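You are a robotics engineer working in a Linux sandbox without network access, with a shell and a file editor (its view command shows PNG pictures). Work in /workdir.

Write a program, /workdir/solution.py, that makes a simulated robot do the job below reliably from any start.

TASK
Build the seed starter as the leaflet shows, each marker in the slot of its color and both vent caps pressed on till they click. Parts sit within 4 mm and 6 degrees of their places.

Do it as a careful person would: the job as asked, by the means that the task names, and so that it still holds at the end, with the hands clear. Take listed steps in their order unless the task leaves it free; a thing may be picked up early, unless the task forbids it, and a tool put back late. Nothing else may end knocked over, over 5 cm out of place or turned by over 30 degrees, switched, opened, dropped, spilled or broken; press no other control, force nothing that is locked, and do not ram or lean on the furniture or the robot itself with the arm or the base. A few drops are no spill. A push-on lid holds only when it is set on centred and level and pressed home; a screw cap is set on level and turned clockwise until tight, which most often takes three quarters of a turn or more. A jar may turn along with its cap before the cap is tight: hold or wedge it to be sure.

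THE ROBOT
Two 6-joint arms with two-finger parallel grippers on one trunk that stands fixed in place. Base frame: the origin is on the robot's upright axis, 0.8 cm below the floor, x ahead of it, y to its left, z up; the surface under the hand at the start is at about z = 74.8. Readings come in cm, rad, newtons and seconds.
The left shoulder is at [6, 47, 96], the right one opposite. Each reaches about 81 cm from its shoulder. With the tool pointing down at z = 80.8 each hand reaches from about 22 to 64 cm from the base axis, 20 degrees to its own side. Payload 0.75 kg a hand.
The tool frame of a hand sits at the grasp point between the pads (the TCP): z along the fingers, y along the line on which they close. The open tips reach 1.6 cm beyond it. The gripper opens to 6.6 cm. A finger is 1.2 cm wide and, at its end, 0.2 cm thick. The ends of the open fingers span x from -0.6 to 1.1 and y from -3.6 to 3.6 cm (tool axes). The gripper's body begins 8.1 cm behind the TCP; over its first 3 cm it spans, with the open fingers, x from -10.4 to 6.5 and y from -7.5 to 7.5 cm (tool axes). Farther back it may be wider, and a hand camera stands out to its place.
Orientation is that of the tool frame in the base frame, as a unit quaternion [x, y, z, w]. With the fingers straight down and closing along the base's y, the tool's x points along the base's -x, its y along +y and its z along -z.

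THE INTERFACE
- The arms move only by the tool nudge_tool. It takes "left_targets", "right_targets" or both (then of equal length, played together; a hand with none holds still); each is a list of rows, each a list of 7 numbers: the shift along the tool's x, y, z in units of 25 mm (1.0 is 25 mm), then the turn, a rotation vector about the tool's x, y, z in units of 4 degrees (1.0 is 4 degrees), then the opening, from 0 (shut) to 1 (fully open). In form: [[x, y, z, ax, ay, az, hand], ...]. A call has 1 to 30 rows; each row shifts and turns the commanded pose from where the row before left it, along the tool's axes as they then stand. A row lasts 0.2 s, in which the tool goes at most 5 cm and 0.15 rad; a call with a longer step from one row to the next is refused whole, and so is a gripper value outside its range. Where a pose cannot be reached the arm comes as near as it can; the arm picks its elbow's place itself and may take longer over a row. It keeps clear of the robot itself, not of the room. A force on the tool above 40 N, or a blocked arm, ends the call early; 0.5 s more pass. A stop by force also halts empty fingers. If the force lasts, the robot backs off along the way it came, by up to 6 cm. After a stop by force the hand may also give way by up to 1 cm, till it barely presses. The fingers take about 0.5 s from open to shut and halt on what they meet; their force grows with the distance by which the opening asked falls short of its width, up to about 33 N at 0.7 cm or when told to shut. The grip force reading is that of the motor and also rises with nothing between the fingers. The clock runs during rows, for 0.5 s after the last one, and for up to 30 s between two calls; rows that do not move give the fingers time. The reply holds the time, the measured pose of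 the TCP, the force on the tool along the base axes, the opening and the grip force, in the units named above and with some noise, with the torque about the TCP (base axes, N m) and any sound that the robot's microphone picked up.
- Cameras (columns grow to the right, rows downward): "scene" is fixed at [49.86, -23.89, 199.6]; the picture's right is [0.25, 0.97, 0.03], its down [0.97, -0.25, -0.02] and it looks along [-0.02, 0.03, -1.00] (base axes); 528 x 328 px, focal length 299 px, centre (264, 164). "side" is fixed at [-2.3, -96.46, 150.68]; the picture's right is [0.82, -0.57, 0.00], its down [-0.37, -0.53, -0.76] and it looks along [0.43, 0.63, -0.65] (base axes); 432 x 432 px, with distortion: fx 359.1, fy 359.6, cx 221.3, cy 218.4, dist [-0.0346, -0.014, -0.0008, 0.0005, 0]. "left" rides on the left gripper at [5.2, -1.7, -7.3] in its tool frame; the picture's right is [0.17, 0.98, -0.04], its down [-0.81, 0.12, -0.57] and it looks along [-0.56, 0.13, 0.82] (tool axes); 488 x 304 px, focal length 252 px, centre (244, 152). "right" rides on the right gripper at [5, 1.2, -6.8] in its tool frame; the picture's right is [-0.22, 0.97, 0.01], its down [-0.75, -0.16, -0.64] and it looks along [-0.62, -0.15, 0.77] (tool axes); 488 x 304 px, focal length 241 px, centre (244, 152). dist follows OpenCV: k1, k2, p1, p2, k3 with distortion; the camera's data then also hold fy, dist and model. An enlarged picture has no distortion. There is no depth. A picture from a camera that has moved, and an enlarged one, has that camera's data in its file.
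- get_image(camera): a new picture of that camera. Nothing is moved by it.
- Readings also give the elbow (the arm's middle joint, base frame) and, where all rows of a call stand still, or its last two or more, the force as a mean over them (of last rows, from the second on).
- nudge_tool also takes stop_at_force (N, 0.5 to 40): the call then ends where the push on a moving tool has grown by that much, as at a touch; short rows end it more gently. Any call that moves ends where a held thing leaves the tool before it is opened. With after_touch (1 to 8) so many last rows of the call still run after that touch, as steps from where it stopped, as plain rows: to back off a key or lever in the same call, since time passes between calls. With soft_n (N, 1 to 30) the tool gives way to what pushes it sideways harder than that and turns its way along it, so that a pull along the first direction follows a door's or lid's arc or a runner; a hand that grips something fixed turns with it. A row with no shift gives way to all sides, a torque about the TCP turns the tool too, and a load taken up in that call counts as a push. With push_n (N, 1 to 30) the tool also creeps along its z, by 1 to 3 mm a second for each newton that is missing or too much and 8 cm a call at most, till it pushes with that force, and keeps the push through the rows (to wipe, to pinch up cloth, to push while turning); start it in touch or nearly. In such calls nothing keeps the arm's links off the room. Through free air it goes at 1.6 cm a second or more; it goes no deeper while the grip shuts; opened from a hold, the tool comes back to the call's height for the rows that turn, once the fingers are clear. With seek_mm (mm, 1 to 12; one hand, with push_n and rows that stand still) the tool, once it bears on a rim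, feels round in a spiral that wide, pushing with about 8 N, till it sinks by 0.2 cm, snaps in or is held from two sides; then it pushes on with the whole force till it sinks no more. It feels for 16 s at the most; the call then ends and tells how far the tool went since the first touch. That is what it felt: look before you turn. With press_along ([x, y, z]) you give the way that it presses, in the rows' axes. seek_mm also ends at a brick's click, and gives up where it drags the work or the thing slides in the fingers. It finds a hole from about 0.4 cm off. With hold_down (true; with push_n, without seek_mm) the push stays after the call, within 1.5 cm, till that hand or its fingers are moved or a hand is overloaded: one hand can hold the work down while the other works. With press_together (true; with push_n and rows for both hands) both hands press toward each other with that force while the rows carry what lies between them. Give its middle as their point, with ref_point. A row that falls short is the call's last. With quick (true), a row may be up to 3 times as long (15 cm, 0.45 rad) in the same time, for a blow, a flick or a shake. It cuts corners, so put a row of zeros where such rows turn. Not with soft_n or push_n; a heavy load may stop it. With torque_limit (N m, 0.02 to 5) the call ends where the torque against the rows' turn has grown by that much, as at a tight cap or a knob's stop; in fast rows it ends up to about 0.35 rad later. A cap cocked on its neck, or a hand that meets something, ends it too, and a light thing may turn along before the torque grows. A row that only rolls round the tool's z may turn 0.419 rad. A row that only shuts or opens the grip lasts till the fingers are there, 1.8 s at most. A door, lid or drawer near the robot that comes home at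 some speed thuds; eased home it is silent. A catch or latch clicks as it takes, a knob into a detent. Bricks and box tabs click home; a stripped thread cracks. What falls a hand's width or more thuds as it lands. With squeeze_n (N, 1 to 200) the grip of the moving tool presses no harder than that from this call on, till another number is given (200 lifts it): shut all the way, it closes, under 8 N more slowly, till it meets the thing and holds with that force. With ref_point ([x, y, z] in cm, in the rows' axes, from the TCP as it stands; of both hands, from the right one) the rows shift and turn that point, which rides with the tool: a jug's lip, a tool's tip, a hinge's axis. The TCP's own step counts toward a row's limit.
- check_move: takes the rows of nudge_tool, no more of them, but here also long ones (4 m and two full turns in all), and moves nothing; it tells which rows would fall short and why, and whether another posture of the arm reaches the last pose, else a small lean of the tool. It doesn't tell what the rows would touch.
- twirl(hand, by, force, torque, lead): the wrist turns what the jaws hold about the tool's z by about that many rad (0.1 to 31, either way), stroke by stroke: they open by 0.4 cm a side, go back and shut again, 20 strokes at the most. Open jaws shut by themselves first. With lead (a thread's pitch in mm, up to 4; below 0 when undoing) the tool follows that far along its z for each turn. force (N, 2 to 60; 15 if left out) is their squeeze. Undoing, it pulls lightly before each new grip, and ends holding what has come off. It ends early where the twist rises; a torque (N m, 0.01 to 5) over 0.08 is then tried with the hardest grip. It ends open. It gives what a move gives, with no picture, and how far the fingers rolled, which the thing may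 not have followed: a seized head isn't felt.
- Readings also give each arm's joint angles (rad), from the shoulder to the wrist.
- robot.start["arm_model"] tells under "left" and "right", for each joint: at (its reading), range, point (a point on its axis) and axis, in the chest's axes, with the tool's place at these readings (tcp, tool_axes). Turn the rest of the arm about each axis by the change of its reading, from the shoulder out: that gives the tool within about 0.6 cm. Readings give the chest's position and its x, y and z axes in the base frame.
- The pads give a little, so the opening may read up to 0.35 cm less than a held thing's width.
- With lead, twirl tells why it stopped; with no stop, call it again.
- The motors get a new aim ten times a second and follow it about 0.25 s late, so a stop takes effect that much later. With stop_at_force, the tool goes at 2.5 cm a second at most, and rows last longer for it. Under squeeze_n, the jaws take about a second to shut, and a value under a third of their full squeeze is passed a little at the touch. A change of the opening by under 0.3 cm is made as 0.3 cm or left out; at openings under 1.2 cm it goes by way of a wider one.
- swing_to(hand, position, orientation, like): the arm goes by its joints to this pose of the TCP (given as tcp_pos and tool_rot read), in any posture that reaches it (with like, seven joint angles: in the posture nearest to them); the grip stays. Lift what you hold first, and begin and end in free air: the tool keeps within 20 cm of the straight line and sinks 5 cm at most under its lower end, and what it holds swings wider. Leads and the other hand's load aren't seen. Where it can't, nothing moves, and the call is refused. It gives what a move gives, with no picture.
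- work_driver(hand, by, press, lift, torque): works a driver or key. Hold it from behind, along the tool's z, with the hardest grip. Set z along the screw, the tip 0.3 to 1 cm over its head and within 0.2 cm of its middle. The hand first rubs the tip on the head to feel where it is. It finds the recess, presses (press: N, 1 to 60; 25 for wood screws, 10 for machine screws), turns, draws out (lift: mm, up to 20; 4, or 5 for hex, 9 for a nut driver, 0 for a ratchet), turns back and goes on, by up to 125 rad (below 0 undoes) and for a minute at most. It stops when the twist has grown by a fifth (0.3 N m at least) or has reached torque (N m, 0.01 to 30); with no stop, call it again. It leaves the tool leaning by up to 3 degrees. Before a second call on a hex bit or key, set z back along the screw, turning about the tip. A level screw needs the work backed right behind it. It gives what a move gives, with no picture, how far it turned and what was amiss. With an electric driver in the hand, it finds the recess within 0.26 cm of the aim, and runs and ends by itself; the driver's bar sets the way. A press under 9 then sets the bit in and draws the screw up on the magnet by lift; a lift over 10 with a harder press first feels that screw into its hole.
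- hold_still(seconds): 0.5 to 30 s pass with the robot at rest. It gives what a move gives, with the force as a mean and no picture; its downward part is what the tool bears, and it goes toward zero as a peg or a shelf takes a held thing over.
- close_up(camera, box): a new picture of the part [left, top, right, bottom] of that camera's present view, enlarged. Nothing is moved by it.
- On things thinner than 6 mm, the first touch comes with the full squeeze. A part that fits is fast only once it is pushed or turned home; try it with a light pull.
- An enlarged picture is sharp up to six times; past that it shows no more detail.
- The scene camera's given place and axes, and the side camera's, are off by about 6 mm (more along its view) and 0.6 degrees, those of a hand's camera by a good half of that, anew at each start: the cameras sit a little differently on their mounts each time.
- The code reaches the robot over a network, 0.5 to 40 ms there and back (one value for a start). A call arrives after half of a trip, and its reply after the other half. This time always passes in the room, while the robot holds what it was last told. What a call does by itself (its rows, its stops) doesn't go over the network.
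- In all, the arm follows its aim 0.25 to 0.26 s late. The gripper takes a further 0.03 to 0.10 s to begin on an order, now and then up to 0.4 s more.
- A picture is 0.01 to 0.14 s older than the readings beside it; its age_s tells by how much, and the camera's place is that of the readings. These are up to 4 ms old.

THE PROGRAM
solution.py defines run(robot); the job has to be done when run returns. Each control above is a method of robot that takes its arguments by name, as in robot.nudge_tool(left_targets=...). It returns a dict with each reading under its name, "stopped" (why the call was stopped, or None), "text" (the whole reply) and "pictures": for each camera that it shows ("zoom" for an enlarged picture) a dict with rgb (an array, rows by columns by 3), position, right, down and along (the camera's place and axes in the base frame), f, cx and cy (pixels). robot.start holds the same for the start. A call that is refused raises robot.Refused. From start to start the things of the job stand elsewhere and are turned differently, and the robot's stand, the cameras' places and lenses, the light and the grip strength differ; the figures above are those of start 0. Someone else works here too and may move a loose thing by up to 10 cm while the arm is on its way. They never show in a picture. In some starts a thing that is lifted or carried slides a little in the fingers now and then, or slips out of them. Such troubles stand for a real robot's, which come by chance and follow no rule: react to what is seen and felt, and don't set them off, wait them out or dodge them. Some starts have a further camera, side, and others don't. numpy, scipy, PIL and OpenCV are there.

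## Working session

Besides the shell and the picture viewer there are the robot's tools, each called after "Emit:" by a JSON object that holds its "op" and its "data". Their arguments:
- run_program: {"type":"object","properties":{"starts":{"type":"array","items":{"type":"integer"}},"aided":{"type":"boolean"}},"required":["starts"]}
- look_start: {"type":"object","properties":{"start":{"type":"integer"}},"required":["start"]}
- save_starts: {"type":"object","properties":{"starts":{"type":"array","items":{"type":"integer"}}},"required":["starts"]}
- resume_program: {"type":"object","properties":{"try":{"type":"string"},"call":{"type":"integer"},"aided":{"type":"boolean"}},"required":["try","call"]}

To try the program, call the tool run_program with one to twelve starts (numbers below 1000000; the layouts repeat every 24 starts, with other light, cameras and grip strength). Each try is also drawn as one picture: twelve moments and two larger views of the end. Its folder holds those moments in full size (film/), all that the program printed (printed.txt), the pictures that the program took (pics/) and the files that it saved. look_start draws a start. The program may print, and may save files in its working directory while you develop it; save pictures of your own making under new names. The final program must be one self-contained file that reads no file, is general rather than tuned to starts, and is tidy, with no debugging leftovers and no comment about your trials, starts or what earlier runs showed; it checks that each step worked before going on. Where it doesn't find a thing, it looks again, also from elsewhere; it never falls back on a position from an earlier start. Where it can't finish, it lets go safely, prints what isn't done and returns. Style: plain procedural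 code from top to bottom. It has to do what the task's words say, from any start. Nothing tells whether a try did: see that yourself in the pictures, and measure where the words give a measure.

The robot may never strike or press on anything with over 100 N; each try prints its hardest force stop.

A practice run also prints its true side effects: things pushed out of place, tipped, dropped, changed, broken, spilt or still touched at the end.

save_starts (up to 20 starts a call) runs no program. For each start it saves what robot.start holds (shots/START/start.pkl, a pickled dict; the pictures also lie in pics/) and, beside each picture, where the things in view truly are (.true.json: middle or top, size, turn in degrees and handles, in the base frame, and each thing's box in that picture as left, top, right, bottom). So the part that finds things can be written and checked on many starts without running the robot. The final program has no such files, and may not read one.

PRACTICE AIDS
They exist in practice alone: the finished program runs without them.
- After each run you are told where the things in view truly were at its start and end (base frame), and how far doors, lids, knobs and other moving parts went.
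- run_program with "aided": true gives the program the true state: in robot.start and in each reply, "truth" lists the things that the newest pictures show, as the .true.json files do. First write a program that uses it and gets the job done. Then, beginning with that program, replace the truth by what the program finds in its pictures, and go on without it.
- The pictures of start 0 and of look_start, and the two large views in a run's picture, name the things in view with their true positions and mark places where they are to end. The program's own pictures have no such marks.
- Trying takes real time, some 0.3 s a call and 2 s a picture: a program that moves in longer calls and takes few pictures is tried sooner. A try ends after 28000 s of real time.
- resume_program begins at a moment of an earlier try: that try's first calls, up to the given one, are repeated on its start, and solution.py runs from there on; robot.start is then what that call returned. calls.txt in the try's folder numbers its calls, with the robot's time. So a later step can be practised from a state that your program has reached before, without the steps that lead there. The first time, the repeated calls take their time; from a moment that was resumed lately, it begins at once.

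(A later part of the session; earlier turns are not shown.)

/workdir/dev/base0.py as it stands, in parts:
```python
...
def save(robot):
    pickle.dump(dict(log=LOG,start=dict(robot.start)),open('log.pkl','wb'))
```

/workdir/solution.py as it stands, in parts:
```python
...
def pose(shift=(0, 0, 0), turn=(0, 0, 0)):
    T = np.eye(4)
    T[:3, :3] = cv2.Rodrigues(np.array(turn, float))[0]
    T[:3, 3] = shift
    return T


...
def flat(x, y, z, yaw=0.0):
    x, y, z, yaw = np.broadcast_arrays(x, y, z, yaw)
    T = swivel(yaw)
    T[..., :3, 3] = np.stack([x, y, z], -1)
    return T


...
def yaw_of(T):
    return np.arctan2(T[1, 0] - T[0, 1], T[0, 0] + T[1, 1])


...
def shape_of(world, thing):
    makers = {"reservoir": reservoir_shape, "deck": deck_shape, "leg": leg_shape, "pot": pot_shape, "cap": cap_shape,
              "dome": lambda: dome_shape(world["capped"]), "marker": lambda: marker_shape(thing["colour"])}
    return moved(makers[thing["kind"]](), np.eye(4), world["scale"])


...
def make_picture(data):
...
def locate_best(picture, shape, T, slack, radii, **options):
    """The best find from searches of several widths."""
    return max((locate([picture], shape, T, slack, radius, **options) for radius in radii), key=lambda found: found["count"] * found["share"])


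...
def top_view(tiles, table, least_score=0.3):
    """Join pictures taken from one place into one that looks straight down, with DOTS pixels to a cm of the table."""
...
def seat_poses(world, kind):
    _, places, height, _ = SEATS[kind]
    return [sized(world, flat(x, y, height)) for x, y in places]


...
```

```bash
cd /workdir && sed -n 2230,2435p solution.py
```

```text
    for attempt, (x, y) in enumerate(SCATTER[:TRIES[kind]]):
        frame = raised(pose_of(host), DROP.get(kind, 0))
        seat = inv(frame) @ best_turn(world, arm, frame @ seat_poses(world, kind)[number], APPROACH[kind])
        target = line_up(world, arm, host, seat)
        if target is None:
            misses += 1
            if misses > 2 or not (holding(arm) and find_stack(world, overview(world))):
                return False
            continue
        gently = kind == "dome" and world["capped"] and attempt < 3 and has_time(world)
        if gently:
            down = ease_into(world, arm, host, seat, target)
        else:
            down = lower_into(world, arm, target @ flat(x, y, 0)) and is_seated(world, arm, host, seat, target)
        if down or not holding(arm):
            let_go(world, arm)
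            if gently or kind in DROP:
                thing["pose"] = target
            done = (confirm(world, arm, thing, host, seat) or clicked(arm)) and (kind != "cap" or press_home(world, arm, thing, host, seat))
            if not done:
                note_fall(world, thing)
            elif suits(thing, number):
                thing.update(host=host, seat=seat, number=number)
            return done
        arm["failures"].append(target @ inv(arm["hold"]))
        met_marker = kind == "dome" and 1.5 < gap_to(arm, target) < MARKER_HEIGHT
        relax(arm)
        glide(arm, raised(tool_at(arm), max(0, APPROACH[kind] - gap_to(arm, target))), stride=0.9)
        inspect_load(world, arm, look(world, arm))
        if met_marker or (kind in ("pot", *LARGE) and apart(hold, arm["hold"]) > 2.5):
            break
    return False


def put_back(world, arm):
    """Stand whatever the hand still holds on the nearest free spot."""
    if arm["load"] and holding(arm, np.inf):
        maps = height_maps(world)
        spots = free_spots(world, arm["load"], maps)
        poses = spots[:, None] @ symmetries(arm["load"]["kind"]) @ inv(arm["hold"])
        cost = hand_cost(arm, maps, poses, arm["gauge"] + 1.8, 3).min(1).clip(0, 20) + size((spots - tool_at(arm))[:, :2, 3]) / 30
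        if len(spots) and set_down(world, arm, spots[cost.argmin()]):
            return
        if holding(arm, np.inf):
            send(arm, [angles_for(arm, raised(tool_at(arm), world["table"] + 2 - tool_at(arm)[2, 3]))], stop_at_force=12)
    if arm["load"]:
        note_fall(world, let_go(world, arm))


def slide(world, arm, way):
    """Draw the load over the table, and on by as much as the soft arm has fallen short."""
    done = follow(arm, paced(arm, np.array([tool_at(arm), *(raised(way[1:], 0.25) @ inv(arm["hold"]))]), 0.9), touching=True)
    if done:
        shift(arm, ((way[-1] - tool_at(arm) @ arm["hold"])[:3, 3] * [1, 1, 0]).clip(-1.2, 1.2))
    glide(arm, raised(tool_at(arm), -0.3), touching=True)
    thing = let_go(world, arm)
    thing["pose"] = flat(*thing["pose"][:2, 3], world["table"], yaw_of(thing["pose"]))
    survey(world, overview(world))
    return done


def carry_out(world, plan):
    arm = plan["arm"]
    if plan["thing"]["kind"] in LARGE and "number" in plan:
        scout(world, plan)
    if not pick(world, plan):
        arm["failures"].append(plan["thing"]["pose"] @ plan["grip"])
        return False
    if "way" in plan:
        return slide(world, arm, plan["way"])
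    T = plan["thing"]["pose"]
    done = glide(arm, pose(2.6 * (T[:3, 2] if tilt_of(T) < 1.2 else UP)) @ tool_at(arm), stride=0.9)
    if done:
        inspect_load(world, arm, look(world, arm))
        done = place(world, arm, plan["number"]) if "number" in plan else set_down(world, arm, plan["place"])
    if not done:
        put_back(world, arm)
    return done


def fill_seats(world, kind):
    """Build in parts of a kind until all are in or something goes wrong. Small ones that no hand can take may be false finds."""
    sited = kind not in ("leg", "deck")
    if kind == "dome":
        set_markers_upright(world)
    for _ in range(24):
        plan = None if sited else plan_site(world)
        sited = not plan
        plan = plan or plan_next(world, kind)
        if not plan and kind in AMOUNTS:
            for thing in loose(world, kind):
                discard(world, thing)
        if not (plan and carry_out(world, plan) and open_seats(world, kind)):
            return


def due(world):
    """The kinds of parts that are still to be built in, in their order."""
    return [kind for kind in SEATS if open_seats(world, kind)]


def build(world):
    """Work through the leaflet. Before each step and after each mishap, look everything over anew."""
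    rounds = dict.fromkeys(SEATS, 0)
    while due(world) and rounds[due(world)[0]] < (25 if world["capped"] else 10):
        survey(world, overview(world))
        for thing in loose(world, "marker", *AMOUNTS):
            if thing.get("fallen") and thing["kind"] not in due(world)[1:] and (thing["kind"] != "marker" or is_lying(thing)):
                examine(world, thing)
        for kind in due(world)[:1]:
            rounds[kind] += 1
            if rounds[kind] % 3 == 0:
                look_around(world, kind if all_of(world, "reservoir") else "reservoir")
            if world["stack seen"] and all_of(world, SEATS[kind][0]):
                fill_seats(world, kind)


# ---------------------------------------------------------------- setting the markers upright

# A marker has about 0.11 rad of play in its slot, which is more than it may lean, and a jolt like the click of a cap can make it slump.
FLAT, STEADY, SLUMPED = 0.027, 0.04, 0.068
FINGERTIP = np.array([0.3, 0.0, 1.6])


def visit(world, marker, inward, rise, back=0.0):
    """Bring a hand over a marker that is in its slot; a leaning hand may stay back to keep it in view. Gives the arm and its grip, or None."""
    grips, aside = grips_for(world, marker), -inward * np.sign(marker["seat"][1, 3])
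    for grip in grips:
        grip["poses"][:, :2, 3] -= back * grip["poses"][:, :2, 2]
    place = pose_of(marker["host"]) @ flat(0, aside, rise) @ marker["seat"]
    costs = cost_table(world, height_maps(world, marker), grips, [place], 4, 3)[0]
    plan = best_transfer(world, marker, grips, costs, costs, place)
    plan["arm"]["opening"] = 3.2
    return plan if np.isfinite(plan["cost"]) and travel(world, plan["arm"], raised(place, 2.5) @ plan["grip"]) else None


def slot_and_lean(world, arm, marker):
    """Measure a marker in its slot. Gives the seat's pose as this arm sees it, or None, and how far the marker leans."""
    wide, near = look(world, arm, carry(pose_of(marker), 3.5 * UP))
    T, shape = spot_host(world, wide, marker["host"], marker["seat"]), showing(world, marker)
    if T is None:
        return None, 0
    T = T @ marker["seat"]
    found = max((locate([near], shape, T @ swivel(turn, 0), (0.1, 0.08, 0.05, 0.03, 0.02, 0.04)) for turn in np.arange(-0.12, 0.13, 0.04)), key=merit)
    hide(near, shape, found["pose"])
    slot = locate([near], mouth_shape(world, marker), T, (0.1, 0.1, 0.04, 0.001, 0.001, 0.003))
    T = slot["pose"] if slot["share"] > 0.5 else T
    return T, carry(inv(T) @ found["pose"], MARKER_HEIGHT * UP)[1] / MARKER_HEIGHT


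def push_marker(arm, target, side, *stops):
    """Move the finger on this side slowly toward a marker, until it is so far short of the middle of the slot."""
    for stop in stops:
        left = side * carry(inv(target) @ tool_at(arm), FINGERTIP)[1] + arm["width"] / 2 - stop
        if left > 0.06:
            ease(arm, sway(arm, FINGERTIP, -side * left * target[:3, 1]), int(left / 0.2) + 2)


def raise_marker(world, arm, marker, target, side, beyond):
    """Push a marker that leans to this side until it is seen just beyond upright; the last bit is done by spinning the hand."""
    push_marker(arm, target, side, 0.9, 0.42)
    for _ in range(7):
        left = side * slot_and_lean(world, arm, marker)[1] + beyond
        if left < 0.004:
            break
        if left > 0.075:
            ease(arm, sway(arm, FINGERTIP, -0.15 * side * target[:3, 1]), 2)
        else:
            ease(arm, -side * np.sign(tool_at(arm)[:3, 1] @ target[:3, 1]) * min(2.4 * left + 0.01, 0.12) * np.eye(6)[5], 4)


def straighten(world, marker, tries):
    """Set a marker upright. Tells whether it had to be touched.

    It stands best flat against a wall of its slot, which it only reaches from full slump; so for some tries, one that leans a little is tipped first.
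    """
    plan = visit(world, marker, 0, 0.9)
    if not plan:
        return False
    arm, marker["in reach"] = plan["arm"], True
    for attempt in range(tries + 6):
        target, lean = slot_and_lean(world, arm, marker)
        if abs(lean) < (FLAT if attempt < tries else STEADY if world["capped"] else SLUMPED):
            break
        settle(arm, raised(target, 0.9) @ plan["grip"], 0.3)
        clear = arm["aim"]
        if attempt < tries and abs(lean) < SLUMPED:
            push_marker(arm, target, -np.sign(lean), 0.3, -0.22)
        else:
            raise_marker(world, arm, marker, target, np.sign(lean), 0.003 + 0.001 * attempt)
        ease(arm, clear - arm["aim"], 3)
    if attempt:
        glide(arm, raised(tool_at(arm), 2.5))
    return attempt > 0


def seated_markers(world):
    return sorted((marker for marker in all_of(world, "marker") if marker.get("host")), key=lambda marker: pose_of(marker)[1, 3])


def set_markers_upright(world):
    """Go round the markers until none has had to be touched."""
    for tries in (4, 2, 0, 0) if world["capped"] else (0,):
        if not any([straighten(world, marker, tries) for marker in seated_markers(world)]):
            break
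```

```bash
cd /workdir && python3 - <<'E'
import ast
s=open('solution.py').read(); t=ast.parse(s); L=s.split('\n')
for n in t.body:
    if isinstance(n,ast.FunctionDef) and n.name in ('survey','look_around','find_stack','recheck','overview','plan_next','find_small','find_round','find_fallen','hide_built','with_pots','look_down','loose','open_seats','park','get_bearings','showing','top_of_stack','search','find_loose','make_picture','mosaic','built_on'):
        print('\n'.join(L[n.lineno-1:n.end_lineno]));print()
print([n.name for n in t.body if isinstance(n,ast.FunctionDef)])
E
grep -v close_up runs/099_start153/calls.txt | tail -8
```

```text
def make_picture(data):
    u, _, vt = np.linalg.svd(np.column_stack([data["right"], data["down"], data["along"]]))
    place = pose(data["position"])
    place[:3, :3] = u @ vt
    rgb = np.asarray(data["rgb"], np.float32)
    hue = colour_space(cv2.GaussianBlur(rgb, (0, 0), 0.7))
    return {"rgb": rgb, "hue": hue, "tones": {"any": hue}, "screens": [],
            "f": data["f"], "centre": np.array([data["cx"], data["cy"]]) - 0.5, "read": place, "place": place}

def search(picture, shape, T, radius, turns=(0.0,), axis=2):
    """Coarse search: slide the shape by up to radius across one of its axes and try some turns about that axis."""
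    view = inv(picture["place"]) @ T
    points = trace(picture, shape, T, 12)[0]
    middle = points.mean(0) if len(points) else shape[0]["corners"].mean(0)
    zoom = picture["f"] / np.linalg.norm(carry(view, middle))
    count = int(np.clip(radius * zoom / 1.5, 2, 14))
    blur = max(1, round(0.6 * radius * zoom / count))
    grid = np.mgrid[-count:count + 1, -count:count + 1].reshape(2, -1).T / count
    grid = grid[(grid ** 2).sum(1) < 1.1]
    shifts = np.insert(grid * radius, axis, 0, axis=1) @ T[:3, :3].T
    slopes = {}
    for tone in {part["tone"] for part in shape} - {None}:
        if (tone, blur) not in picture["tones"]:
            soft = np.atleast_3d(cv2.GaussianBlur(likeness(picture, tone), (0, 0), blur))
            slope = np.stack(np.gradient(soft, axis=(1, 0)), -1) * np.float32(-2.5 * blur)
            if tone == "any":
                slope = np.take_along_axis(slope, size(slope).argmax(-1)[..., None, None], 2)
            picture["tones"][tone, blur] = slope[:, :, 0]
        slopes[tone] = picture["tones"][tone, blur]
    best, best_score = T, 0.0
    for turn in turns:
        turned = T @ swivel(turn, axis)
        points, _, normals, pieces = trace(picture, shape, turned, 12)
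        if len(points) < 6:
            continue
        pixels = project(picture, carry(turned, points)[:, None] + shifts)
        tones = np.array([part["tone"] for part in shape])[pieces]
        fall = np.zeros(pixels.shape[:2])
        for tone in set(tones):
            fall[tones == tone] = (sample(slopes[tone], pixels[tones == tone]) * normals[tones == tone, None]).sum(-1)
        fall[tones == "any"] = abs(fall[tones == "any"])
        score = (fall / (abs(fall) + 0.15) * within(picture, pixels)).mean(0) * (1 - 0.15 * (grid ** 2).sum(1))
        if score.max() > best_score:
            best, best_score = pose(shifts[score.argmax()]) @ turned, score.max()
    return best

def find_fallen(world, view, thing):
    """Look for a large part around where it was lost: level on the table or in its seat, or else at a slant on others."""
    T, kind, shape = thing["pose"], thing["kind"], shape_of(world, thing)
    turns, level = np.arange(-0.6, 0.61, 0.06), (9, 9, 0.01, 0.002, 0.002, 1)
    rests = [flat(*T[:2, 3], world["table"], yaw_of(T))]
    rests += [flat(*(pose_of(host) @ seat_poses(world, kind)[0])[:3, 3], yaw_of(T)) for host in all_of(world, SEATS.get(kind, [None])[0])]
    finds = [locate([view], shape, rest, level, radius, turns) for rest in rests for radius in (2, 14)]
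    for height, roll, pitch in itertools.product((0.5, 4.5), (-0.4, -0.2, 0, 0.2, 0.4), (-0.3, 0, 0.3)):
        pivot = raised(rests[0], height)
        found = locate([view], shape, pivot @ pose(turn=(roll, pitch, 0)), (9, 9, 2, 0.15, 0.15, 1), 14, turns, pivot=pivot)
        found = locate([view], shape, found["pose"], (2, 2, 2, 0.15, 0.15, 0.1), 1.2, np.arange(-0.09, 0.1, 0.03))
        beside = (found["pose"] - rests[-1])[:3, 3]
        inside_the_deck = kind == "dome" and size(beside[:2]) < 3 and beside[2] < -0.2
        if not inside_the_deck:
            finds.append(dict(found, count=0.93 * found["count"]))
    return max((found for found in finds if found["share"] > 0.45), key=lambda found: found["count"], default=None)

def find_small(world, view, free, image, kinds, radius, perch=None):
    """Try each kind of thing, in each way that it can rest, on the blobs of an image: on the table, or at the height of a perch."""
    finds = []
    for pixel in np.vstack([peaks(image, free, share * radius, 5 if perch else 25) for share in (0.8, 0.45)]):
        if any(found["score"] > 0.5 and found["mask"][int(pixel[1]), int(pixel[0])] for found in finds):
            continue
        tries = []
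        for kind in kinds:
            shape = shape_of(world, {"kind": kind})
            for rest in RESTS[kind]:
                rest, lying = sized(world, rest), tilt_of(rest) > 0.1
                middle = carry(rest, LUMPS[kind][0])[:, 2].max() / 2
                spot = flat(*ray_hit(view, pixel, (perch or world["table"]) + middle))
                slack = (1, 1, 0.05, 0.002, 0.002, 9 if lying else 0.002)
                found = locate([view], shape, raised(spot, -middle) @ rest, slack, radius, np.arange(0, 6.2, 0.26) if lying else (0.0,), pivot=spot)
                inner = covered(view, [part["corners"] for part in shape], found["pose"])
                near = cv2.dilate(inner, np.ones((11, 11)))
                contrast = max(0.0, 0.05 + cv2.mean(image, inner)[0] - cv2.mean(image, near - inner)[0])
                on_table = 0.4 if perch else 0.1 + cv2.mean(view["plain"], cv2.dilate(near, np.ones((41, 41))) - near)[0]
                score = found["share"] * (contrast * on_table) ** 0.2 * (0.85 if lying and not perch else 1)
                tries.append({"kind": kind, "pose": found["pose"], "score": score, "mask": inner, "fallen": bool(perch)})
        finds.append(max(tries, key=lambda found: found["score"]))
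    kept, taken = [], np.zeros(image.shape, np.uint8)
    for found in sorted(finds, key=lambda found: -found["score"]):
        mask = found.pop("mask")
        if found["score"] > view["least score"] and cv2.mean(taken, mask)[0] < 0.4:
            kept.append(found)
            taken |= mask
    return kept

def loose(world, *kinds):
    return [thing for thing in all_of(world, *kinds) if not thing.get("host")]

def open_seats(world, kind):
    filled = [thing["number"] for thing in all_of(world, kind) if thing.get("host")]
    return [number for number in range(len(SEATS[kind][1])) if number not in filled and not (kind == "cap" and world["capped"])]

def plan_next(world, kind):
    """Plan the next move for this kind of part. What has fallen or is left on the build comes first, unless it is hemmed in."""
    things = loose(world, kind)
    strays = [thing for thing in things if thing["pose"][2, 3] > world["table"] + 3.5 or thing.get("fallen")]
    return plan_among(world, strays) or (len(strays) < len(things) and plan_among(world, things))

def park(world, arm):
    """Fold an arm between the shoulders, where it hides nothing from the scene camera."""
    sign = np.sign(arm["shoulder"][1])
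    for _ in range(2):
        if not arm["parked"]:
            arm["parked"] = cross_over(world, arm, hand_pose(arm["shoulder"] * [1, 1, 0] + [0, -25 * sign, 102], -sign * np.pi / 2))

def overview(world):
    """A sharp picture of the whole table from above, with both arms out of the way."""
    for arm in world["arms"]:
        park(world, arm)
    scene = world["scene"]
    zoom = DOTS * (scene["place"][2, 3] - world["table"]) / scene["f"]
    stride = 0.98 * np.array(scene["rgb"].shape[1::-1]) / zoom
    ground = np.insert(CORNER + np.mgrid[2:EXTENT[0] - 6:2, 2:EXTENT[1] - 2:2].reshape(2, -1).T, 2, world["table"], axis=1)
    pixels = project(scene, ground)
    pixels = pixels[within(scene, pixels, 0)]
    cells = np.unique((pixels - pixels.min(0)) // stride, axis=0)
    view = top_view([close_up(world, "scene", scene, pixels.min(0) + (cell + 0.5) * stride, zoom) for cell in cells], world["table"])
    world["wood"] = view["wood"]
    return view

def built_on(world, host):
    """Everything that is built into a part, directly or not."""
    return [thing for child in world["things"] if child.get("host") is host for thing in [child] + built_on(world, child)]

def showing(world, thing):
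    """The shape of what shows of a part that is in its seat."""
    sunk = SEATS[thing["kind"]][3] if thing["kind"] in ("leg", "pot", "marker") else 0
    return above(shape_of(world, thing), sunk * world["scale"])

def with_pots(world, host):
    return shape_of(world, host) + pot_rims(world, host)

def hide_built(world, picture, host):
    for thing in built_on(world, host):
        if thing["kind"] != "pot":
            hide(picture, showing(world, thing), pose_of(thing))

def recheck(world, view, thing, radius=0.8):
    """Look from above for a thing near where it is believed to be."""
    T = pose_of(thing)
    upright = thing["kind"] not in LARGE and tilt_of(T) < 0.5
    view = dict(view, screens=list(view["screens"]))
    if radius < 2:
        hide_built(world, view, thing)
    found = locate_best(view, with_pots(world, thing), T, (radius, radius, 0.002, 0.002, 0.002, 0.002 if upright else radius / 8), (0, radius),
                        turns=(0.0,) if upright else np.arange(-2 * round(radius), 2 * round(radius) + 1) * 0.03, pivot=pose(T[:3, 3]))
    if found["share"] > 0.45:
        put(thing, found["pose"])
    return found["share"] > 0.45

def find_stack(world, view):
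    """Look for what has been built so far by its topmost large part. Tells whether it is seen."""
    stack = [thing for thing in all_of(world, *LARGE) if thing.get("host") or built_on(world, thing)]
    top = max(stack, key=lambda thing: LARGE.index(thing["kind"]), default=None)
    return not top or recheck(world, view, top) or bool(view["screens"]) or recheck(world, view, top, 3) or recheck(world, view, top, 12)

def survey(world, view):
    """Look everything over from above."""
    map_room(world, find_missing(world, view, review(world, view)))

def look_around(world, kind):
    """Look from elsewhere, with the hands' cameras over one part of the table after another, until a loose part of this kind shows clearly."""
    for arm, heading, reach in itertools.product(world["arms"], (0.9, 0.2), (34, 47, 60)):
        doubtful = loose(world, kind)
        if any(thing.get("score", 1) > 0.5 for thing in doubtful):
            return
        T = flat(*arm["shoulder"][:2], world["table"] + 26, -heading * np.sign(arm["shoulder"][1])) @ hand_pose((reach, 0, 0), 0)
        arm["opening"] = FULL_OPENING
        if headroom(height_maps(world)[2], T, hand_points(world, arm)) > 3 and travel(world, arm, T):
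            view = top_view(look(world, arm), world["table"], least_score=0.5)
            view["hue"] += world["wood"] - view["wood"]
            for thing in doubtful:
                forget(world, thing)
            find_missing(world, view, doubtful)

def look_down(world, arm, point):
    """An enlarged picture by the scene camera around a point at which this arm works."""
    scene = world["scene"]
    picture = close_up(world, "scene", scene, project(scene, point), len(scene["rgb"]) * size(point - scene["place"][:3, 3]) / scene["f"] / 36)
    elbow = pose(arm["shoulder"]) @ swivel(arm["q"][0]) @ swivel(arm["q"][1], 1) @ pose(arm["links"][0] * UP)
    hide(picture, [piece(block(3.5, 3.5, [-arm["links"][0], 4]), None)], elbow)
    hide(picture, [piece(block(3.5, 3.5, [-4, arm["links"][1] + 4]), None)], elbow @ swivel(arm["q"][2], 1))
    hide(picture, [piece(HAND_BODY, None)] + finger_shape(arm["width"], 7.5), tool_at(arm))
    return picture

def get_bearings(world):
    """Find the parts, then show the large ones to both hands until the arms' errors are known."""
    for arm in world["arms"]:
        mount_camera(arm)
        measure_play(arm)
    for _ in range(3):
        view = overview(world)
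        scale = find_scale(world, view)
        if scale:
            break
        look_around(world, "reservoir")
    else:
        return False
    world["scale"] = scale
    survey(world, view)
    sightings = []
    for _ in range(3):
        lacking = [arm for arm in world["arms"] if sum(sighting["arm"] is arm for sighting in sightings) < 6]
        if not lacking:
            break
        for arm in lacking:
            for thing, T in viewpoints(world, arm, 9):
                if travel(world, arm, T):
                    sighting = sight(world, arm, thing, 2 if sum(other["arm"] is arm for other in sightings) > 3 else 5)
                    if sighting:
                        sightings.append(sighting)
                        calibrate(world, sightings)
        view = overview(world)
        survey(world, view)
        learn_paints(world, view)
        sightings = [sighting for sighting in sightings if any(sighting["thing"] is thing for thing in world["things"])]
        calibrate(world, sightings)
    world["corners"] = footprint(world)
    world["top"] = widened(paint(np.zeros(MAP_CELLS, np.uint8), world["corners"], 1), 0.6)
    return bool(sightings)

['unit', 'size', 'wrap', 'pose', 'swivel', 'flat', 'inv', 'carry', 'carry_all', 'turn_of', 'twist', 'yaw_of', 'tilt_of', 'apart', 'raised', 'hand_pose', 'make_arm', 'forward', 'inverse', 'burden', 'joint_errors', 'tool_at', 'angles_for', 'lead', 'take_readings', 'anchor', 'send', 'follow', 'line', 'paced', 'glide', 'settle', 'shift', 'ease', 'sink', 'sway', 'jaw_width', 'set_grip', 'measure_play', 'piece', 'moved', 'shiny', 'above', 'lathe', 'block', 'finger_shape', 'socket_shape', 'hole_shape', 'slot_shape', 'ring_shape', 'spread', 'reservoir_shape', 'deck_shape', 'dome_shape', 'leg_shape', 'pot_shape', 'marker_shape',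 'cap_shape', 'shape_of', 'sized', 'make_picture', 'colour_space', 'likeness', 'project', 'ray_hit', 'sample', 'within', 'silhouette', 'outside', 'hide', 'trace', 'find_edges', 'fit', 'search', 'locate', 'merit', 'locate_best', 'locate_marker', 'patches', 'contrast_maps', 'top_view', 'peaks', 'covered', 'frame_guesses', 'find_scale', 'find_frame', 'find_dome', 'find_leaflet', 'colour_maps', 'find_rack', 'find_fallen', 'colour_bins', 'learn_paints', 'best_cover', 'come_to_rest', 'find_by_paint', 'find_small', 'pose_of', 'put', 'all_of', 'loose', 'host_for', 'seat_poses', 'open_seats', 'is_lying', 'suits', 'symmetries', 'grips_for', 'map_cells', 'map_value', 'paint', 'widened', 'lumps_of', 'footprint', 'map_room', 'height_maps', 'headroom', 'finger_points', 'trunk_room', 'shortfall', 'strain', 'failed_near', 'hand_cost', 'cost_table', 'best_transfer', 'free_spots', 'plan_relay', 'plan_slide', 'can_take', 'seating_costs', 'building_cost', 'clear_for', 'plan_site', 'plan_transfers', 'plan_detour', 'plan_among', 'plan_next', 'hand_points', 'cross_over', 'step_over', 'park', 'travel', 'close_up', 'overview', 'built_on', 'showing', 'pot_rims', 'with_pots', 'hide_built', 'forget', 'keep_above_table', 'uncovered', 'recheck', 'find_stack', 'review', 'find_strays', 'middle_of', 'survey_small', 'markers_of', 'survey_markers', 'find_missing', 'survey', 'look_around', 'look_down', 'mount_camera', 'look', 'dropped', 'calibrate', 'viewpoints', 'sight', 'get_bearings', 'spot', 'discard', 'examine', 'holding', 'has_slid', 'clicked', 'inspect_load', 'relax', 'press', 'let_go', 'side_views', 'pick', 'best_turn', 'set_down', 'mouth_shape', 'spot_host', 'seat_from_hand', 'scout', 'seat_from_above', 'unveiled', 'seat_through_dome', 'gap_to', 'feel_in', 'miss_of', 'home_in', 'lower_into', 'slant_of',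 'thread_in', 'ease_into', 'lookout', 'line_up', 'fits', 'is_seated', 'gapes', 'confirm', 'press_home', 'has_time', 'note_fall', 'place', 'put_back', 'slide', 'carry_out', 'fill_seats', 'due', 'build', 'visit', 'slot_and_lean', 'push_marker', 'raise_marker', 'straighten', 'seated_markers', 'set_markers_upright', 'is_slumped', 'finish', 'run']
825 1216.3 s nudge_tool
826 1217.6 s nudge_tool
827 1217.7 s get_image
828 1218.8 s nudge_tool
829 1221.2 s nudge_tool
830 1223.1 s nudge_tool
831 1223.1 s get_image
832 1227.0 s nudge_tool
```

```bash
cd /workdir && python3 - <<'E'
from PIL import Image
import glob
fs=[f'runs/099_start153/pics/{i}_zoom.png' for i in range(963,972)]
ims=[Image.open(f) for f in fs]; print([i.size for i in ims])
w,h=ims[0].size
M=Image.new('RGB',(3*w,3*h))
for k,i in enumerate(ims): M.paste(i,((k%3)*w,(k//3)*h))
M.thumbnail((1500,1500)); M.save('/tmp/m153.png')
E
cat runs/099_start153/pics/963_zoom.json runs/099_start153/pics/964_zoom.json; ls
```

```text
[(528, 328), (528, 328), (528, 328), (528, 328), (528, 328), (528, 328), (528, 328), (528, 328), (528, 328)]
{"position": [18.0, -12.16, 194.08], "right": [0.4078, -0.9131, 0.0], "down": [-0.873, -0.3899, -0.293], "along": [0.2675, 0.1195, -0.9561], "f": 1194.8, "cx": 694.9, "cy": 434.9, "age_s": 0.084}{"position": [18.0, -12.16, 194.08], "right": [0.4078, -0.9131, 0.0], "down": [-0.873, -0.3899, -0.293], "along": [0.2675, 0.1195, -0.9561], "f": 1194.8, "cx": 694.9, "cy": 114.0, "age_s": 0.091}__pycache__
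bak
cy
dev
ed
fin
mk
mke
mkh
mont.py
old
pics
pp
runs
s
shots
solution.py
src
start0
t
tl
tl2
xx
```

View /tmp/m153.png

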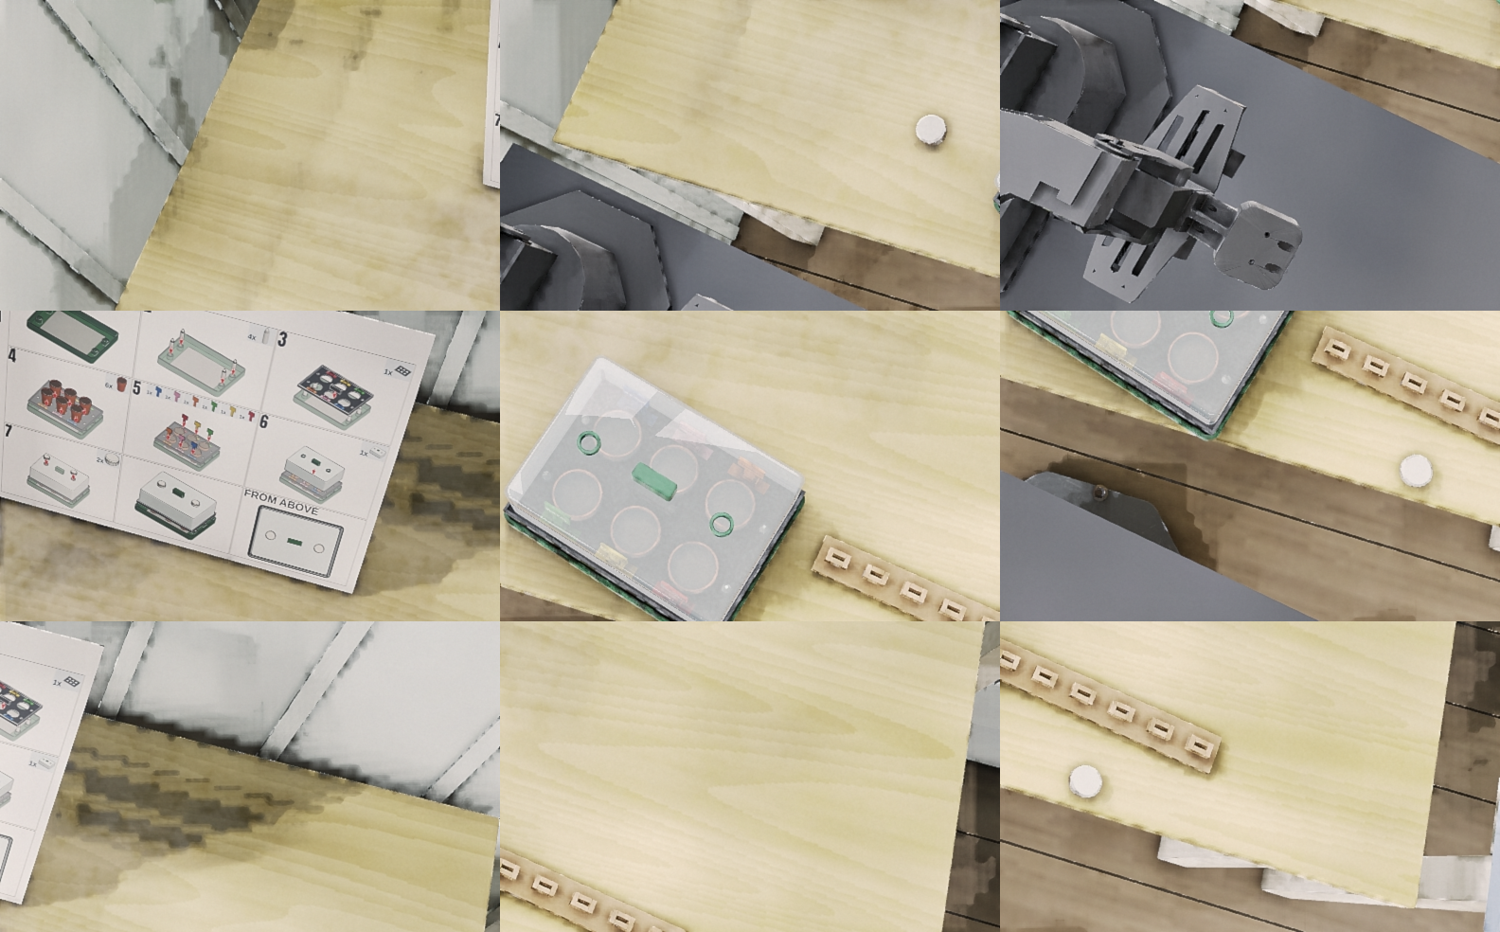

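```bash
cd /workdir && python3 - <<'E'
import ast
s=open('solution.py').read(); t=ast.parse(s); L=s.split('\n')
for n in t.body:
    if isinstance(n,ast.FunctionDef) and n.name in ('review','dome_shape','pot_rims','top_view','close_up','locate','locate_best','fit','put','pose_of','shape_of','find_missing','merit'):
        print('\n'.join(L[n.lineno-1:n.end_lineno]));print()
E
grep -n "^SEATS" -A8 solution.py; grep -n "SHARP_EDGE =" solution.py; grep -n "stack seen" solution.py
cat > /tmp/t153.py <<'E'
import sys,json,numpy as np
sys.path.insert(0,'/workdir')
from PIL import Image
import solution as S
def load(run,ids):
    out=[]
    for i in ids:
        d=json.load(open(f'/workdir/runs/{run}/pics/{i}_zoom.json')); d['rgb']=np.array(Image.open(f'/workdir/runs/{run}/pics/{i}_zoom.png').convert('RGB'))
        out.append(S.make_picture(d))
    return out
if __name__=='__main__':
  pics=load('099_start153',range(963,972))
  for table in (75.0,75.5,76.0,76.5,77):
    view=S.top_view(pics,table)
    for scale in (1.0,1.02,1.04):
        world={'things':[],'scale':scale,'table':table}
        z=table+(S.seat_poses(world,'deck')[0]@S.seat_poses(world,'dome')[0])[2,3]
        dome={'kind':'dome','pose':S.flat(40.3,0.1,z,np.radians(82))}
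        shape=S.shape_of(world,dome); T=dome['pose']; r=3
        kw=dict(turns=np.arange(-6,7)*0.03,pivot=S.pose(T[:3,3]))
        f=S.locate_best(view,shape,T,(r,r,.002,.002,.002,r/8),(0,r),**kw)
        g=S.locate_best(view,[p for p in shape if p['tone']=='green'],T,(r,r,.002,.002,.002,r/8),(0,r),**kw)
        print(table,scale,round(f['share'],2),f['count'],f['pose'][:2,3].round(2),round(np.degrees(S.yaw_of(f['pose'])),1),'| green',round(g['share'],2),g['count'],g['pose'][:2,3].round(2),round(np.degrees(S.yaw_of(g['pose'])),1))
E
time python3 /tmp/t153.py
```

```text
def dome_shape(capped):
    handle = np.vstack([block(2.17, 0.75, [7.35, 9.3], rounding=0.3), block(1.97, 0.55, [7.25, 9.5], rounding=0.15)])
    vent = moved(cap_shape(), flat(0, 0, 7.25)) if capped else ring_shape()
    return [piece(handle, "green"), piece(block(12.0, 8.5, [0, 7.05], rounding=0.6), "pale", 0)] + spread([vent] * 2, RINGS)

def shape_of(world, thing):
    makers = {"reservoir": reservoir_shape, "deck": deck_shape, "leg": leg_shape, "pot": pot_shape, "cap": cap_shape,
              "dome": lambda: dome_shape(world["capped"]), "marker": lambda: marker_shape(thing["colour"])}
    return moved(makers[thing["kind"]](), np.eye(4), world["scale"])

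def fit(pictures, shape, T, slack, reaches=(6, 3, 2), guess=None):
    """Pull a shape's edges onto the pictures. slack: how far it may be from guess, along and about its own axes."""
    guess = T if guess is None else guess
    prior = np.diag(np.array(slack, float) ** -2)
    result = {"pose": T, "share": 0.0, "count": 0, "weight": np.zeros((6, 6)), "contrast": 0.0}
    for reach in reaches:
        slopes, gaps, widths, falls = [], [], [], []
        for picture in pictures:
            points, pixels, normals, pieces = trace(picture, shape, T)
            if len(points):
                view = inv(picture["place"]) @ T
                seen = carry(view, points)
                zoom = picture["f"] / seen[:, 2]
                gap, fall = find_edges(picture, shape, pixels, normals, pieces, round(reach * max(1, np.median(zoom) / 35)))
                push = np.c_[normals, -(normals * seen[:, :2]).sum(1) / seen[:, 2]] * zoom[:, None] @ view[:3, :3]
                slopes.append(np.c_[push, np.cross(points, push)])
                gaps.append(gap), widths.append(0.4 + 0.012 * zoom), falls.append(fall)
        if sum(map(len, gaps)) < 8:
            return dict(result, share=0.0, count=0, contrast=0.0)
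        slopes, gaps, widths, falls = map(np.concatenate, (slopes, gaps, widths, falls))
        sharp = np.clip(falls / SHARP_EDGE - 0.5, 0, 1)
        step = np.zeros(6)
        for loose in (reach, reach / 2, reach / 3, reach / 4):
            miss = (gaps - slopes @ step) / widths
            trust = sharp / (1 + (miss / max(1.0, loose)) ** 2) ** 1.5 / widths ** 2
            trust *= min(0.5, 40 / (sharp.sum() + 1))
            weight = slopes.T @ (slopes * trust[:, None])
            step = np.linalg.solve(weight + prior, slopes.T @ (trust * gaps) + prior @ twist(inv(T) @ guess))
        T = T @ pose(step[:3], step[3:])
        matched = (abs(miss) < 2) & (falls > SHARP_EDGE)
        result = {"pose": T, "share": matched.mean(), "count": matched.sum(), "weight": weight,
                  "contrast": np.sqrt(falls[matched]).sum() / max(len(falls), 20)}
    return result

def locate(pictures, shape, T, slack, radius=0.0, turns=(0.0,), axis=2, pivot=None):
    """Find a shape near the pose T. Search and slack go by the axes of the pivot, which is T if left out."""
    pivot = T if pivot is None else pivot
    local = inv(pivot) @ T
    shape = moved(shape, local)
    start = search(pictures[0], shape, pivot, radius, turns, axis) if radius else pivot
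    found = fit(pictures, shape, start, slack, guess=pivot)
    return dict(found, pose=found["pose"] @ local)

def merit(found):
    return found["count"] * (2 - 1 / max(found["share"], 0.1))

def locate_best(picture, shape, T, slack, radii, **options):
    """The best find from searches of several widths."""
    return max((locate([picture], shape, T, slack, radius, **options) for radius in radii), key=lambda found: found["count"] * found["share"])

def top_view(tiles, table, least_score=0.3):
    """Join pictures taken from one place into one that looks straight down, with DOTS pixels to a cm of the table."""
    eye = tiles[0]["place"][:3, 3]
    x, y = np.mgrid[:EXTENT[0] * DOTS, :EXTENT[1] * DOTS].astype(np.float32) / DOTS
    ground = np.dstack([x + CORNER[0], y + CORNER[1], np.full_like(x, table)])
    rgb = np.zeros(ground.shape, np.float32)
    for tile in tiles:
        pixels, image = project(tile, ground), tile["rgb"].copy()
        for _, outline, _ in tile["screens"]:
            cv2.fillConvexPoly(image, np.int32(outline), 0)
        shown = within(tile, pixels, 0) & (size(ground - eye) < 1.45 * (eye[2] - table))
        rgb[shown] = sample(image, pixels)[shown]
    cy, cx = 0.5 + DOTS * (eye[:2] - CORNER)
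    view = make_picture({"rgb": rgb, "position": eye, "right": (0, 1, 0), "down": (1, 0, 0), "along": -UP,
                         "f": DOTS * (eye[2] - table), "cx": cx, "cy": cy})
    contrast_maps(view)
    view["least score"] = least_score
    return view

def pose_of(thing):
    return pose_of(thing["host"]) @ thing["seat"] if thing.get("host") else thing["pose"]

def put(thing, T):
    """Note where a thing is; whatever it is built into goes with it."""
    if thing.get("host"):
        put(thing["host"], T @ inv(thing["seat"]))
    else:
        thing["pose"] = T

def close_up(world, camera, picture, pixel, zoom):
    span = np.array(picture["rgb"].shape[1::-1]) / zoom
    corner = np.clip(pixel - span / 2, 0, span * (zoom - 1))
    reply = world["robot"].close_up(camera=camera, box=[*corner.tolist(), *(corner + span).tolist()])
    return dict(make_picture(reply["pictures"]["zoom"]), place=picture["place"])

def pot_rims(world, host):
    """The tops of the pots that are in a part, which sit true enough to go by."""
    return [part for pot in all_of(world, "pot") if pot.get("host") is host for part in moved(shape_of(world, pot)[1:], pot["seat"])]

def review(world, view):
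    """Bring the places of the known things up to date and forget those that do not show. Gives those that may only be hidden."""
    for thing in loose(world, *LARGE):
        found = thing.get("fallen") and find_fallen(world, view, thing)
        if found:
            thing["pose"] = found["pose"]
            keep_above_table(world, thing)
            hide(view, shape_of(world, thing), thing["pose"])
        elif thing.get("fallen") or not (built_on(world, thing) or recheck(world, view, thing)):
            forget(world, thing)
    world["stack seen"] = find_stack(world, view)
    view["screens"] = []
    gone = [thing for thing in loose(world, *AMOUNTS) if thing.get("fallen") or not recheck(world, view, thing)]
    for thing in gone:
        forget(world, thing)
    shown = np.uint8(uncovered(world, view))
    return [dict(thing, score=0.7) for thing in gone
            if not thing.get("fallen") and cv2.mean(shown, covered(view, lumps_of(world, thing), np.eye(4)))[0] < 0.75]

def find_missing(world, view, hidden=()):
    """Look for all things whose places are not known. Gives the corners of the leaflet, among whose drawings nothing is sought."""
    for kind in LARGE:
        if not all_of(world, kind):
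            found = find_dome(world, view, uncovered(world, view)) if kind == "dome" else find_frame(world, view, {"kind": kind})
            if found:
                world["things"].append({"kind": kind, "pose": found["pose"]})
    free = view["table"].copy()
    leaflet = find_leaflet(world, view, free & uncovered(world, view))
    if leaflet is not None:
        free &= covered(view, [leaflet], np.eye(4)) == 0
    free &= (cv2.blur(np.float32(view["plain"]), (121, 121)) > 0.2) | ~uncovered(world, view, all_of(world, *LARGE))
    survey_small(world, view, free, hidden, ["pot"], view["clay"], 2.5)
    survey_markers(world, view, free)
    survey_small(world, view, free, hidden, ["leg", "cap"], view["pale"], 1.2)
    return leaflet

943:SEATS = {
944-    "leg": ("reservoir", SOCKETS, 0.3, 1.5), "deck": ("reservoir", [(0, 0)], 4.35, 1.2),
945-    "pot": ("deck", HOLES, -3.87, 4.37), "marker": ("deck", SLOTS, 0.5, 1.18),
946-    "dome": ("deck", [(0, 0)], 0.5, 0.6), "cap": ("dome", RINGS, 7.25, 0.8),
947-}
948-APPROACH = {kind: (MARKER_HEIGHT if kind == "dome" else seat[3]) + 2 for kind, seat in SEATS.items()}
949-# A pot is held so far down that it has to be let go a little above its seat.
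950-DROP = {"pot": 1.0}
951-PINCH = np.array([0.3, 0.0, 0.9])
461:SHARP_EDGE = 0.06
1476:    world["stack seen"] = find_stack(world, view)
2343:            if world["stack seen"] and all_of(world, SEATS[kind][0]):
Traceback (most recent call last):
  File "/tmp/t153.py", line 19, in <module>
    shape=S.shape_of(world,dome); T=dome['pose']; r=3
  File "/workdir/solution.py", line 430, in shape_of
    return moved(makers[thing["kind"]](), np.eye(4), world["scale"])
                 ~~~~~~~~~~~~~~~~~~~~~^^
  File "/workdir/solution.py", line 429, in <lambda>
    "dome": lambda: dome_shape(world["capped"]), "marker": lambda: marker_shape(thing["colour"])}
                               ~~~~~^^^^^^^^^^
KeyError: 'capped'

real	0m1.649s
user	0m1.544s
sys	0m0.252s
```

```bash
cd /workdir && sed -i "s/'table':table}/'table':table,'capped':False}/" /tmp/t153.py && time python3 /tmp/t153.py; python3 - <<'E'
import ast
s=open('/workdir/solution.py').read(); t=ast.parse(s); L=s.split('\n')
for n in t.body:
    if isinstance(n,ast.FunctionDef) and n.name in ('shiny','likeness','ring_shape','plan_among','plan_transfers','plan_detour','seating_costs','survey_small'):
        print('\n'.join(L[n.lineno-1:n.end_lineno]));print()
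E
sed -n 830,885p runs/099_start153/calls.txt | awk '{print $2}' | uniq | tr '\n' ' '
```

```text
75.0 1.0 0.47 124 [41.26 -0.33] 81.7 | green 0.93 55 [41.29 -0.33] 82.0
75.0 1.02 0.33 90 [40.53 -0.67] 81.8 | green 0.95 56 [41.22 -0.38] 81.6
75.0 1.04 0.5 138 [40.74 -0.46] 81.7 | green 0.61 37 [41.18 -0.28] 81.6
75.5 1.0 0.52 136 [41.14 -0.43] 81.8 | green 0.97 57 [41.18 -0.38] 81.9
75.5 1.02 0.43 117 [40.48 -0.66] 81.8 | green 0.88 52 [41.11 -0.42] 81.5
75.5 1.04 0.53 145 [40.66 -0.46] 81.7 | green 0.57 35 [41.07 -0.31] 81.6
76.0 1.0 0.51 135 [41.01 -0.52] 81.8 | green 0.93 55 [41.06 -0.45] 81.7
76.0 1.02 0.44 119 [40.66 -0.73] 81.8 | green 0.76 45 [41.   -0.47] 81.5
76.0 1.04 0.46 127 [40.54 -0.94] 81.8 | green 0.59 36 [40.92 -0.79] 81.8
76.5 1.0 0.45 119 [40.88 -0.62] 81.8 | green 0.95 56 [40.95 -0.51] 81.7
76.5 1.02 0.38 103 [40.53 -0.72] 81.6 | green 0.68 40 [40.9  -0.42] 81.8
76.5 1.04 0.42 115 [40.48 -0.93] 81.8 | green 0.57 35 [40.87 -0.24] 82.1
77 1.0 0.33 88 [40.13 -0.89] 81.7 | green 0.97 57 [40.85 -0.56] 81.8
77 1.02 0.49 132 [40.36 -0.69] 81.7 | green 0.68 40 [40.81 -0.44] 82.0
77 1.04 0.35 97 [40.51 -0.46] 81.8 | green 0.57 35 [40.77 -0.26] 82.1
def shiny(shape):
    """Seen from near by, pale parts mirror their surroundings, so that only their outline tells."""
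    return [dict(part, tone="any") if part["tone"] == "pale" else part for part in shape if part["tone"] != "white"]

def ring_shape():
    return [piece(lathe((1.1, 7.25), (1.1, 8.05)), "green"),
            piece(lathe((0.84, 7.25)), "pale", 2, through=1), piece(lathe((0.84, 8.05)), "pale", 2, through=-1)]

def likeness(picture, tone):
    if tone not in picture["tones"]:
        colour, weight = TONES[tone]
        gloom = (tone == "pale") * (2.0 - picture["hue"][..., 2]).clip(0)
        picture["tones"][tone] = -size((picture["hue"] - colour_space(colour)) * np.float32([1, 1, weight])) - gloom
    return picture["tones"][tone]

def seating_costs(world, kind, grips, places):
    """How awkward it would be to set a part at these places, by arm and grip, with nothing in the way."""
    costs = np.zeros(places.shape[:-2] + (2, len(grips)))
    for (a, arm), (g, grip) in itertools.product(enumerate(world["arms"]), enumerate(grips)):
        if kind in AMOUNTS:
            x, y, z = np.moveaxis(places[..., None, :3, 3], -1, 0)
            poses = flat(x, y, z, np.arctan2(y - arm["shoulder"][1], x - arm["shoulder"][0])) @ grip["poses"][0]
        else:
            poses = places[..., None, :, :] @ grip["poses"]
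        costs[..., a, g] = np.maximum(strain(arm, poses), strain(arm, raised(poses, APPROACH[kind]))).min(-1) + grip["cost"] / 2
    return costs

def plan_transfers(world, thing):
    """The best plan for taking a thing straight to each of the open seats of its kind."""
    kind, maps, grips = thing["kind"], height_maps(world, thing), grips_for(world, thing)
    numbers = open_seats(world, kind)
    places = [raised(pose_of(host_for(world, kind)) @ seat_poses(world, kind)[number], DROP.get(kind, 0)) for number in numbers]
    start = cost_table(world, maps, grips, [thing["pose"]], 1.8, 3)[0]
    ends = cost_table(world, maps, grips, places, 0.8, APPROACH[kind])
    return [dict(best_transfer(world, thing, grips, start, end, place), number=number) for number, end, place in zip(numbers, ends, places)]

def plan_detour(world, direct):
    """A first move that makes an awkward transfer easier, or None."""
    thing, place = direct["thing"], direct["place"]
    if thing["kind"] in LARGE and thing["pose"][2, 3] < world["table"] + 0.8:
        maps, grips = height_maps(world, thing), grips_for(world, thing)
        end = cost_table(world, maps, grips, [place], 0.8, APPROACH[thing["kind"]])[0].min(-1)
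        slide = plan_slide(world, thing, lambda poses: (cost_table(world, maps, grips, poses, 1.8, 3).min(-1) + end).min((1, 2)).clip(0, 40))
        return slide and clear_for(world, slide, all_of(world, "reservoir")[0]["pose"])
    relay = (thing["kind"] != "marker" or is_lying(thing)) and plan_relay(world, thing, place)
    return relay if relay and relay["cost"] + RELAY_COST < direct["cost"] else None

def plan_among(world, things):
    """Plan the next move toward building one of these parts in. The awkward ones go first, while there is most room."""
    plans = [plan_transfers(world, thing) for thing in things]
    costs = [[min(plan["cost"], 2 * RELAY_COST) if suits(plan["thing"], plan["number"]) else 99 for plan in row] for row in plans]
    matched = [plans[row][column] for row, column in zip(*linear_sum_assignment(costs)) if costs[row][column] < 99] if plans else []
    for plan in sorted(matched, key=lambda plan: (plan["cost"] < 1.5 * RELAY_COST and plan["arm"]["parked"], -plan["cost"])):
        detour = plan["cost"] > 1.5 * RELAY_COST and plan_detour(world, plan)
        if detour or np.isfinite(plan["cost"]):
            return detour or plan
    return None

def survey_small(world, view, free, hidden, kinds, image, radius):
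    """Look for missing things of these kinds. They may be hidden where they were; a place where a hand has looked in vain counts for less."""
    finds = [thing for thing in hidden if thing["kind"] in kinds]
    lacking = [kind for kind in kinds if len(loose(world, kind)) < len(open_seats(world, kind))]
    astray = [kind for kind in lacking if kind in world["dropped"] or (kind == "pot" and world["paints"])]
    finds += find_small(world, view, free & uncovered(world, view), image, lacking, radius) if lacking else []
    finds += find_strays(world, view, free, astray, image, radius) if astray else []
    for found in sorted(finds, key=lambda found: -found["score"] * 0.6 ** sum(size((found["pose"] - T)[:3, 3]) < 1.5 for T in world["vacant"])):
        known = [project(view, middle_of(world, thing)[:3, 3]) for thing in all_of(world, found["kind"]) + [found]]
        if len(known) <= AMOUNTS[found["kind"]] and all(size(pixel - known[-1]) > 1.2 * radius * DOTS for pixel in known[:-1]):
            world["things"].append(found)

1223.1 1227.0 1227.1 1227.2 1229.1 1229.2 1229.3 1229.4 1231.3 1231.4 1231.5 1231.6 1233.5 1233.6 1233.7 1233.8 1235.6 1235.7 1235.8 1235.9 1237.8 1237.9 1238.0 
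real	0m9.940s
user	0m9.060s
sys	0m0.685s
```

```bash
cd /workdir && diff solution.py runs/099_start153/solution.py && echo same; cat fin; cat > /tmp/seq.py <<'E'
import sys,json,glob,os,numpy as np
from PIL import Image,ImageDraw
run,x,y,z=sys.argv[1],*map(float,sys.argv[2:5])
fs=sorted(glob.glob(f'/workdir/runs/{run}/pics/*_zoom.json'),key=lambda f:int(os.path.basename(f).split('_')[0]))
groups=[];last=-99
for f in fs:
    d=json.load(open(f)); n=int(os.path.basename(f).split('_')[0])
    if d['position'][2]<160: continue
    v=np.array([x,y,z])-d['position']; u=d['cx']+d['f']*(v@d['right'])/(v@d['along']); w=d['cy']+d['f']*(v@d['down'])/(v@d['along'])
    if n>last+1: groups.append([])
    last=n; groups[-1].append((max(abs(u-264)/264,abs(w-164)/164),n,f))
sel=[min(g) for g in groups if len(g)>3][-20:]
M=Image.new('RGB',(5*320,4*199))
for k,(e,n,f) in enumerate(sel):
    im=Image.open(f[:-4]+'png').convert('RGB').resize((320,199)); ImageDraw.Draw(im).text((3,3),str(n),fill=(255,0,0)); M.paste(im,(k%5*320,k//5*199))
M.save(f'/tmp/seq_{run}.png'); print([s[1] for s in sel])
E
python3 /tmp/seq.py 099_start152 38.5 -0.5 82; python3 /tmp/seq.py 099_start156 40.7 0 82
```

```text
same
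#!/bin/bash
cd /workdir; cat src/[a-y]_*.py | grep -v '_say(' > ${1:-solution.py}; python3 -m py_compile ${1:-solution.py} && wc ${1:-solution.py}
[16, 76, 86, 127, 253, 294, 355, 469, 657, 855, 964, 1424, 1776, 2184, 2634]
[13, 75, 86, 115, 239, 276, 300, 472, 669, 809, 915, 1356, 1811, 2184, 2654, 3020, 3035]
```

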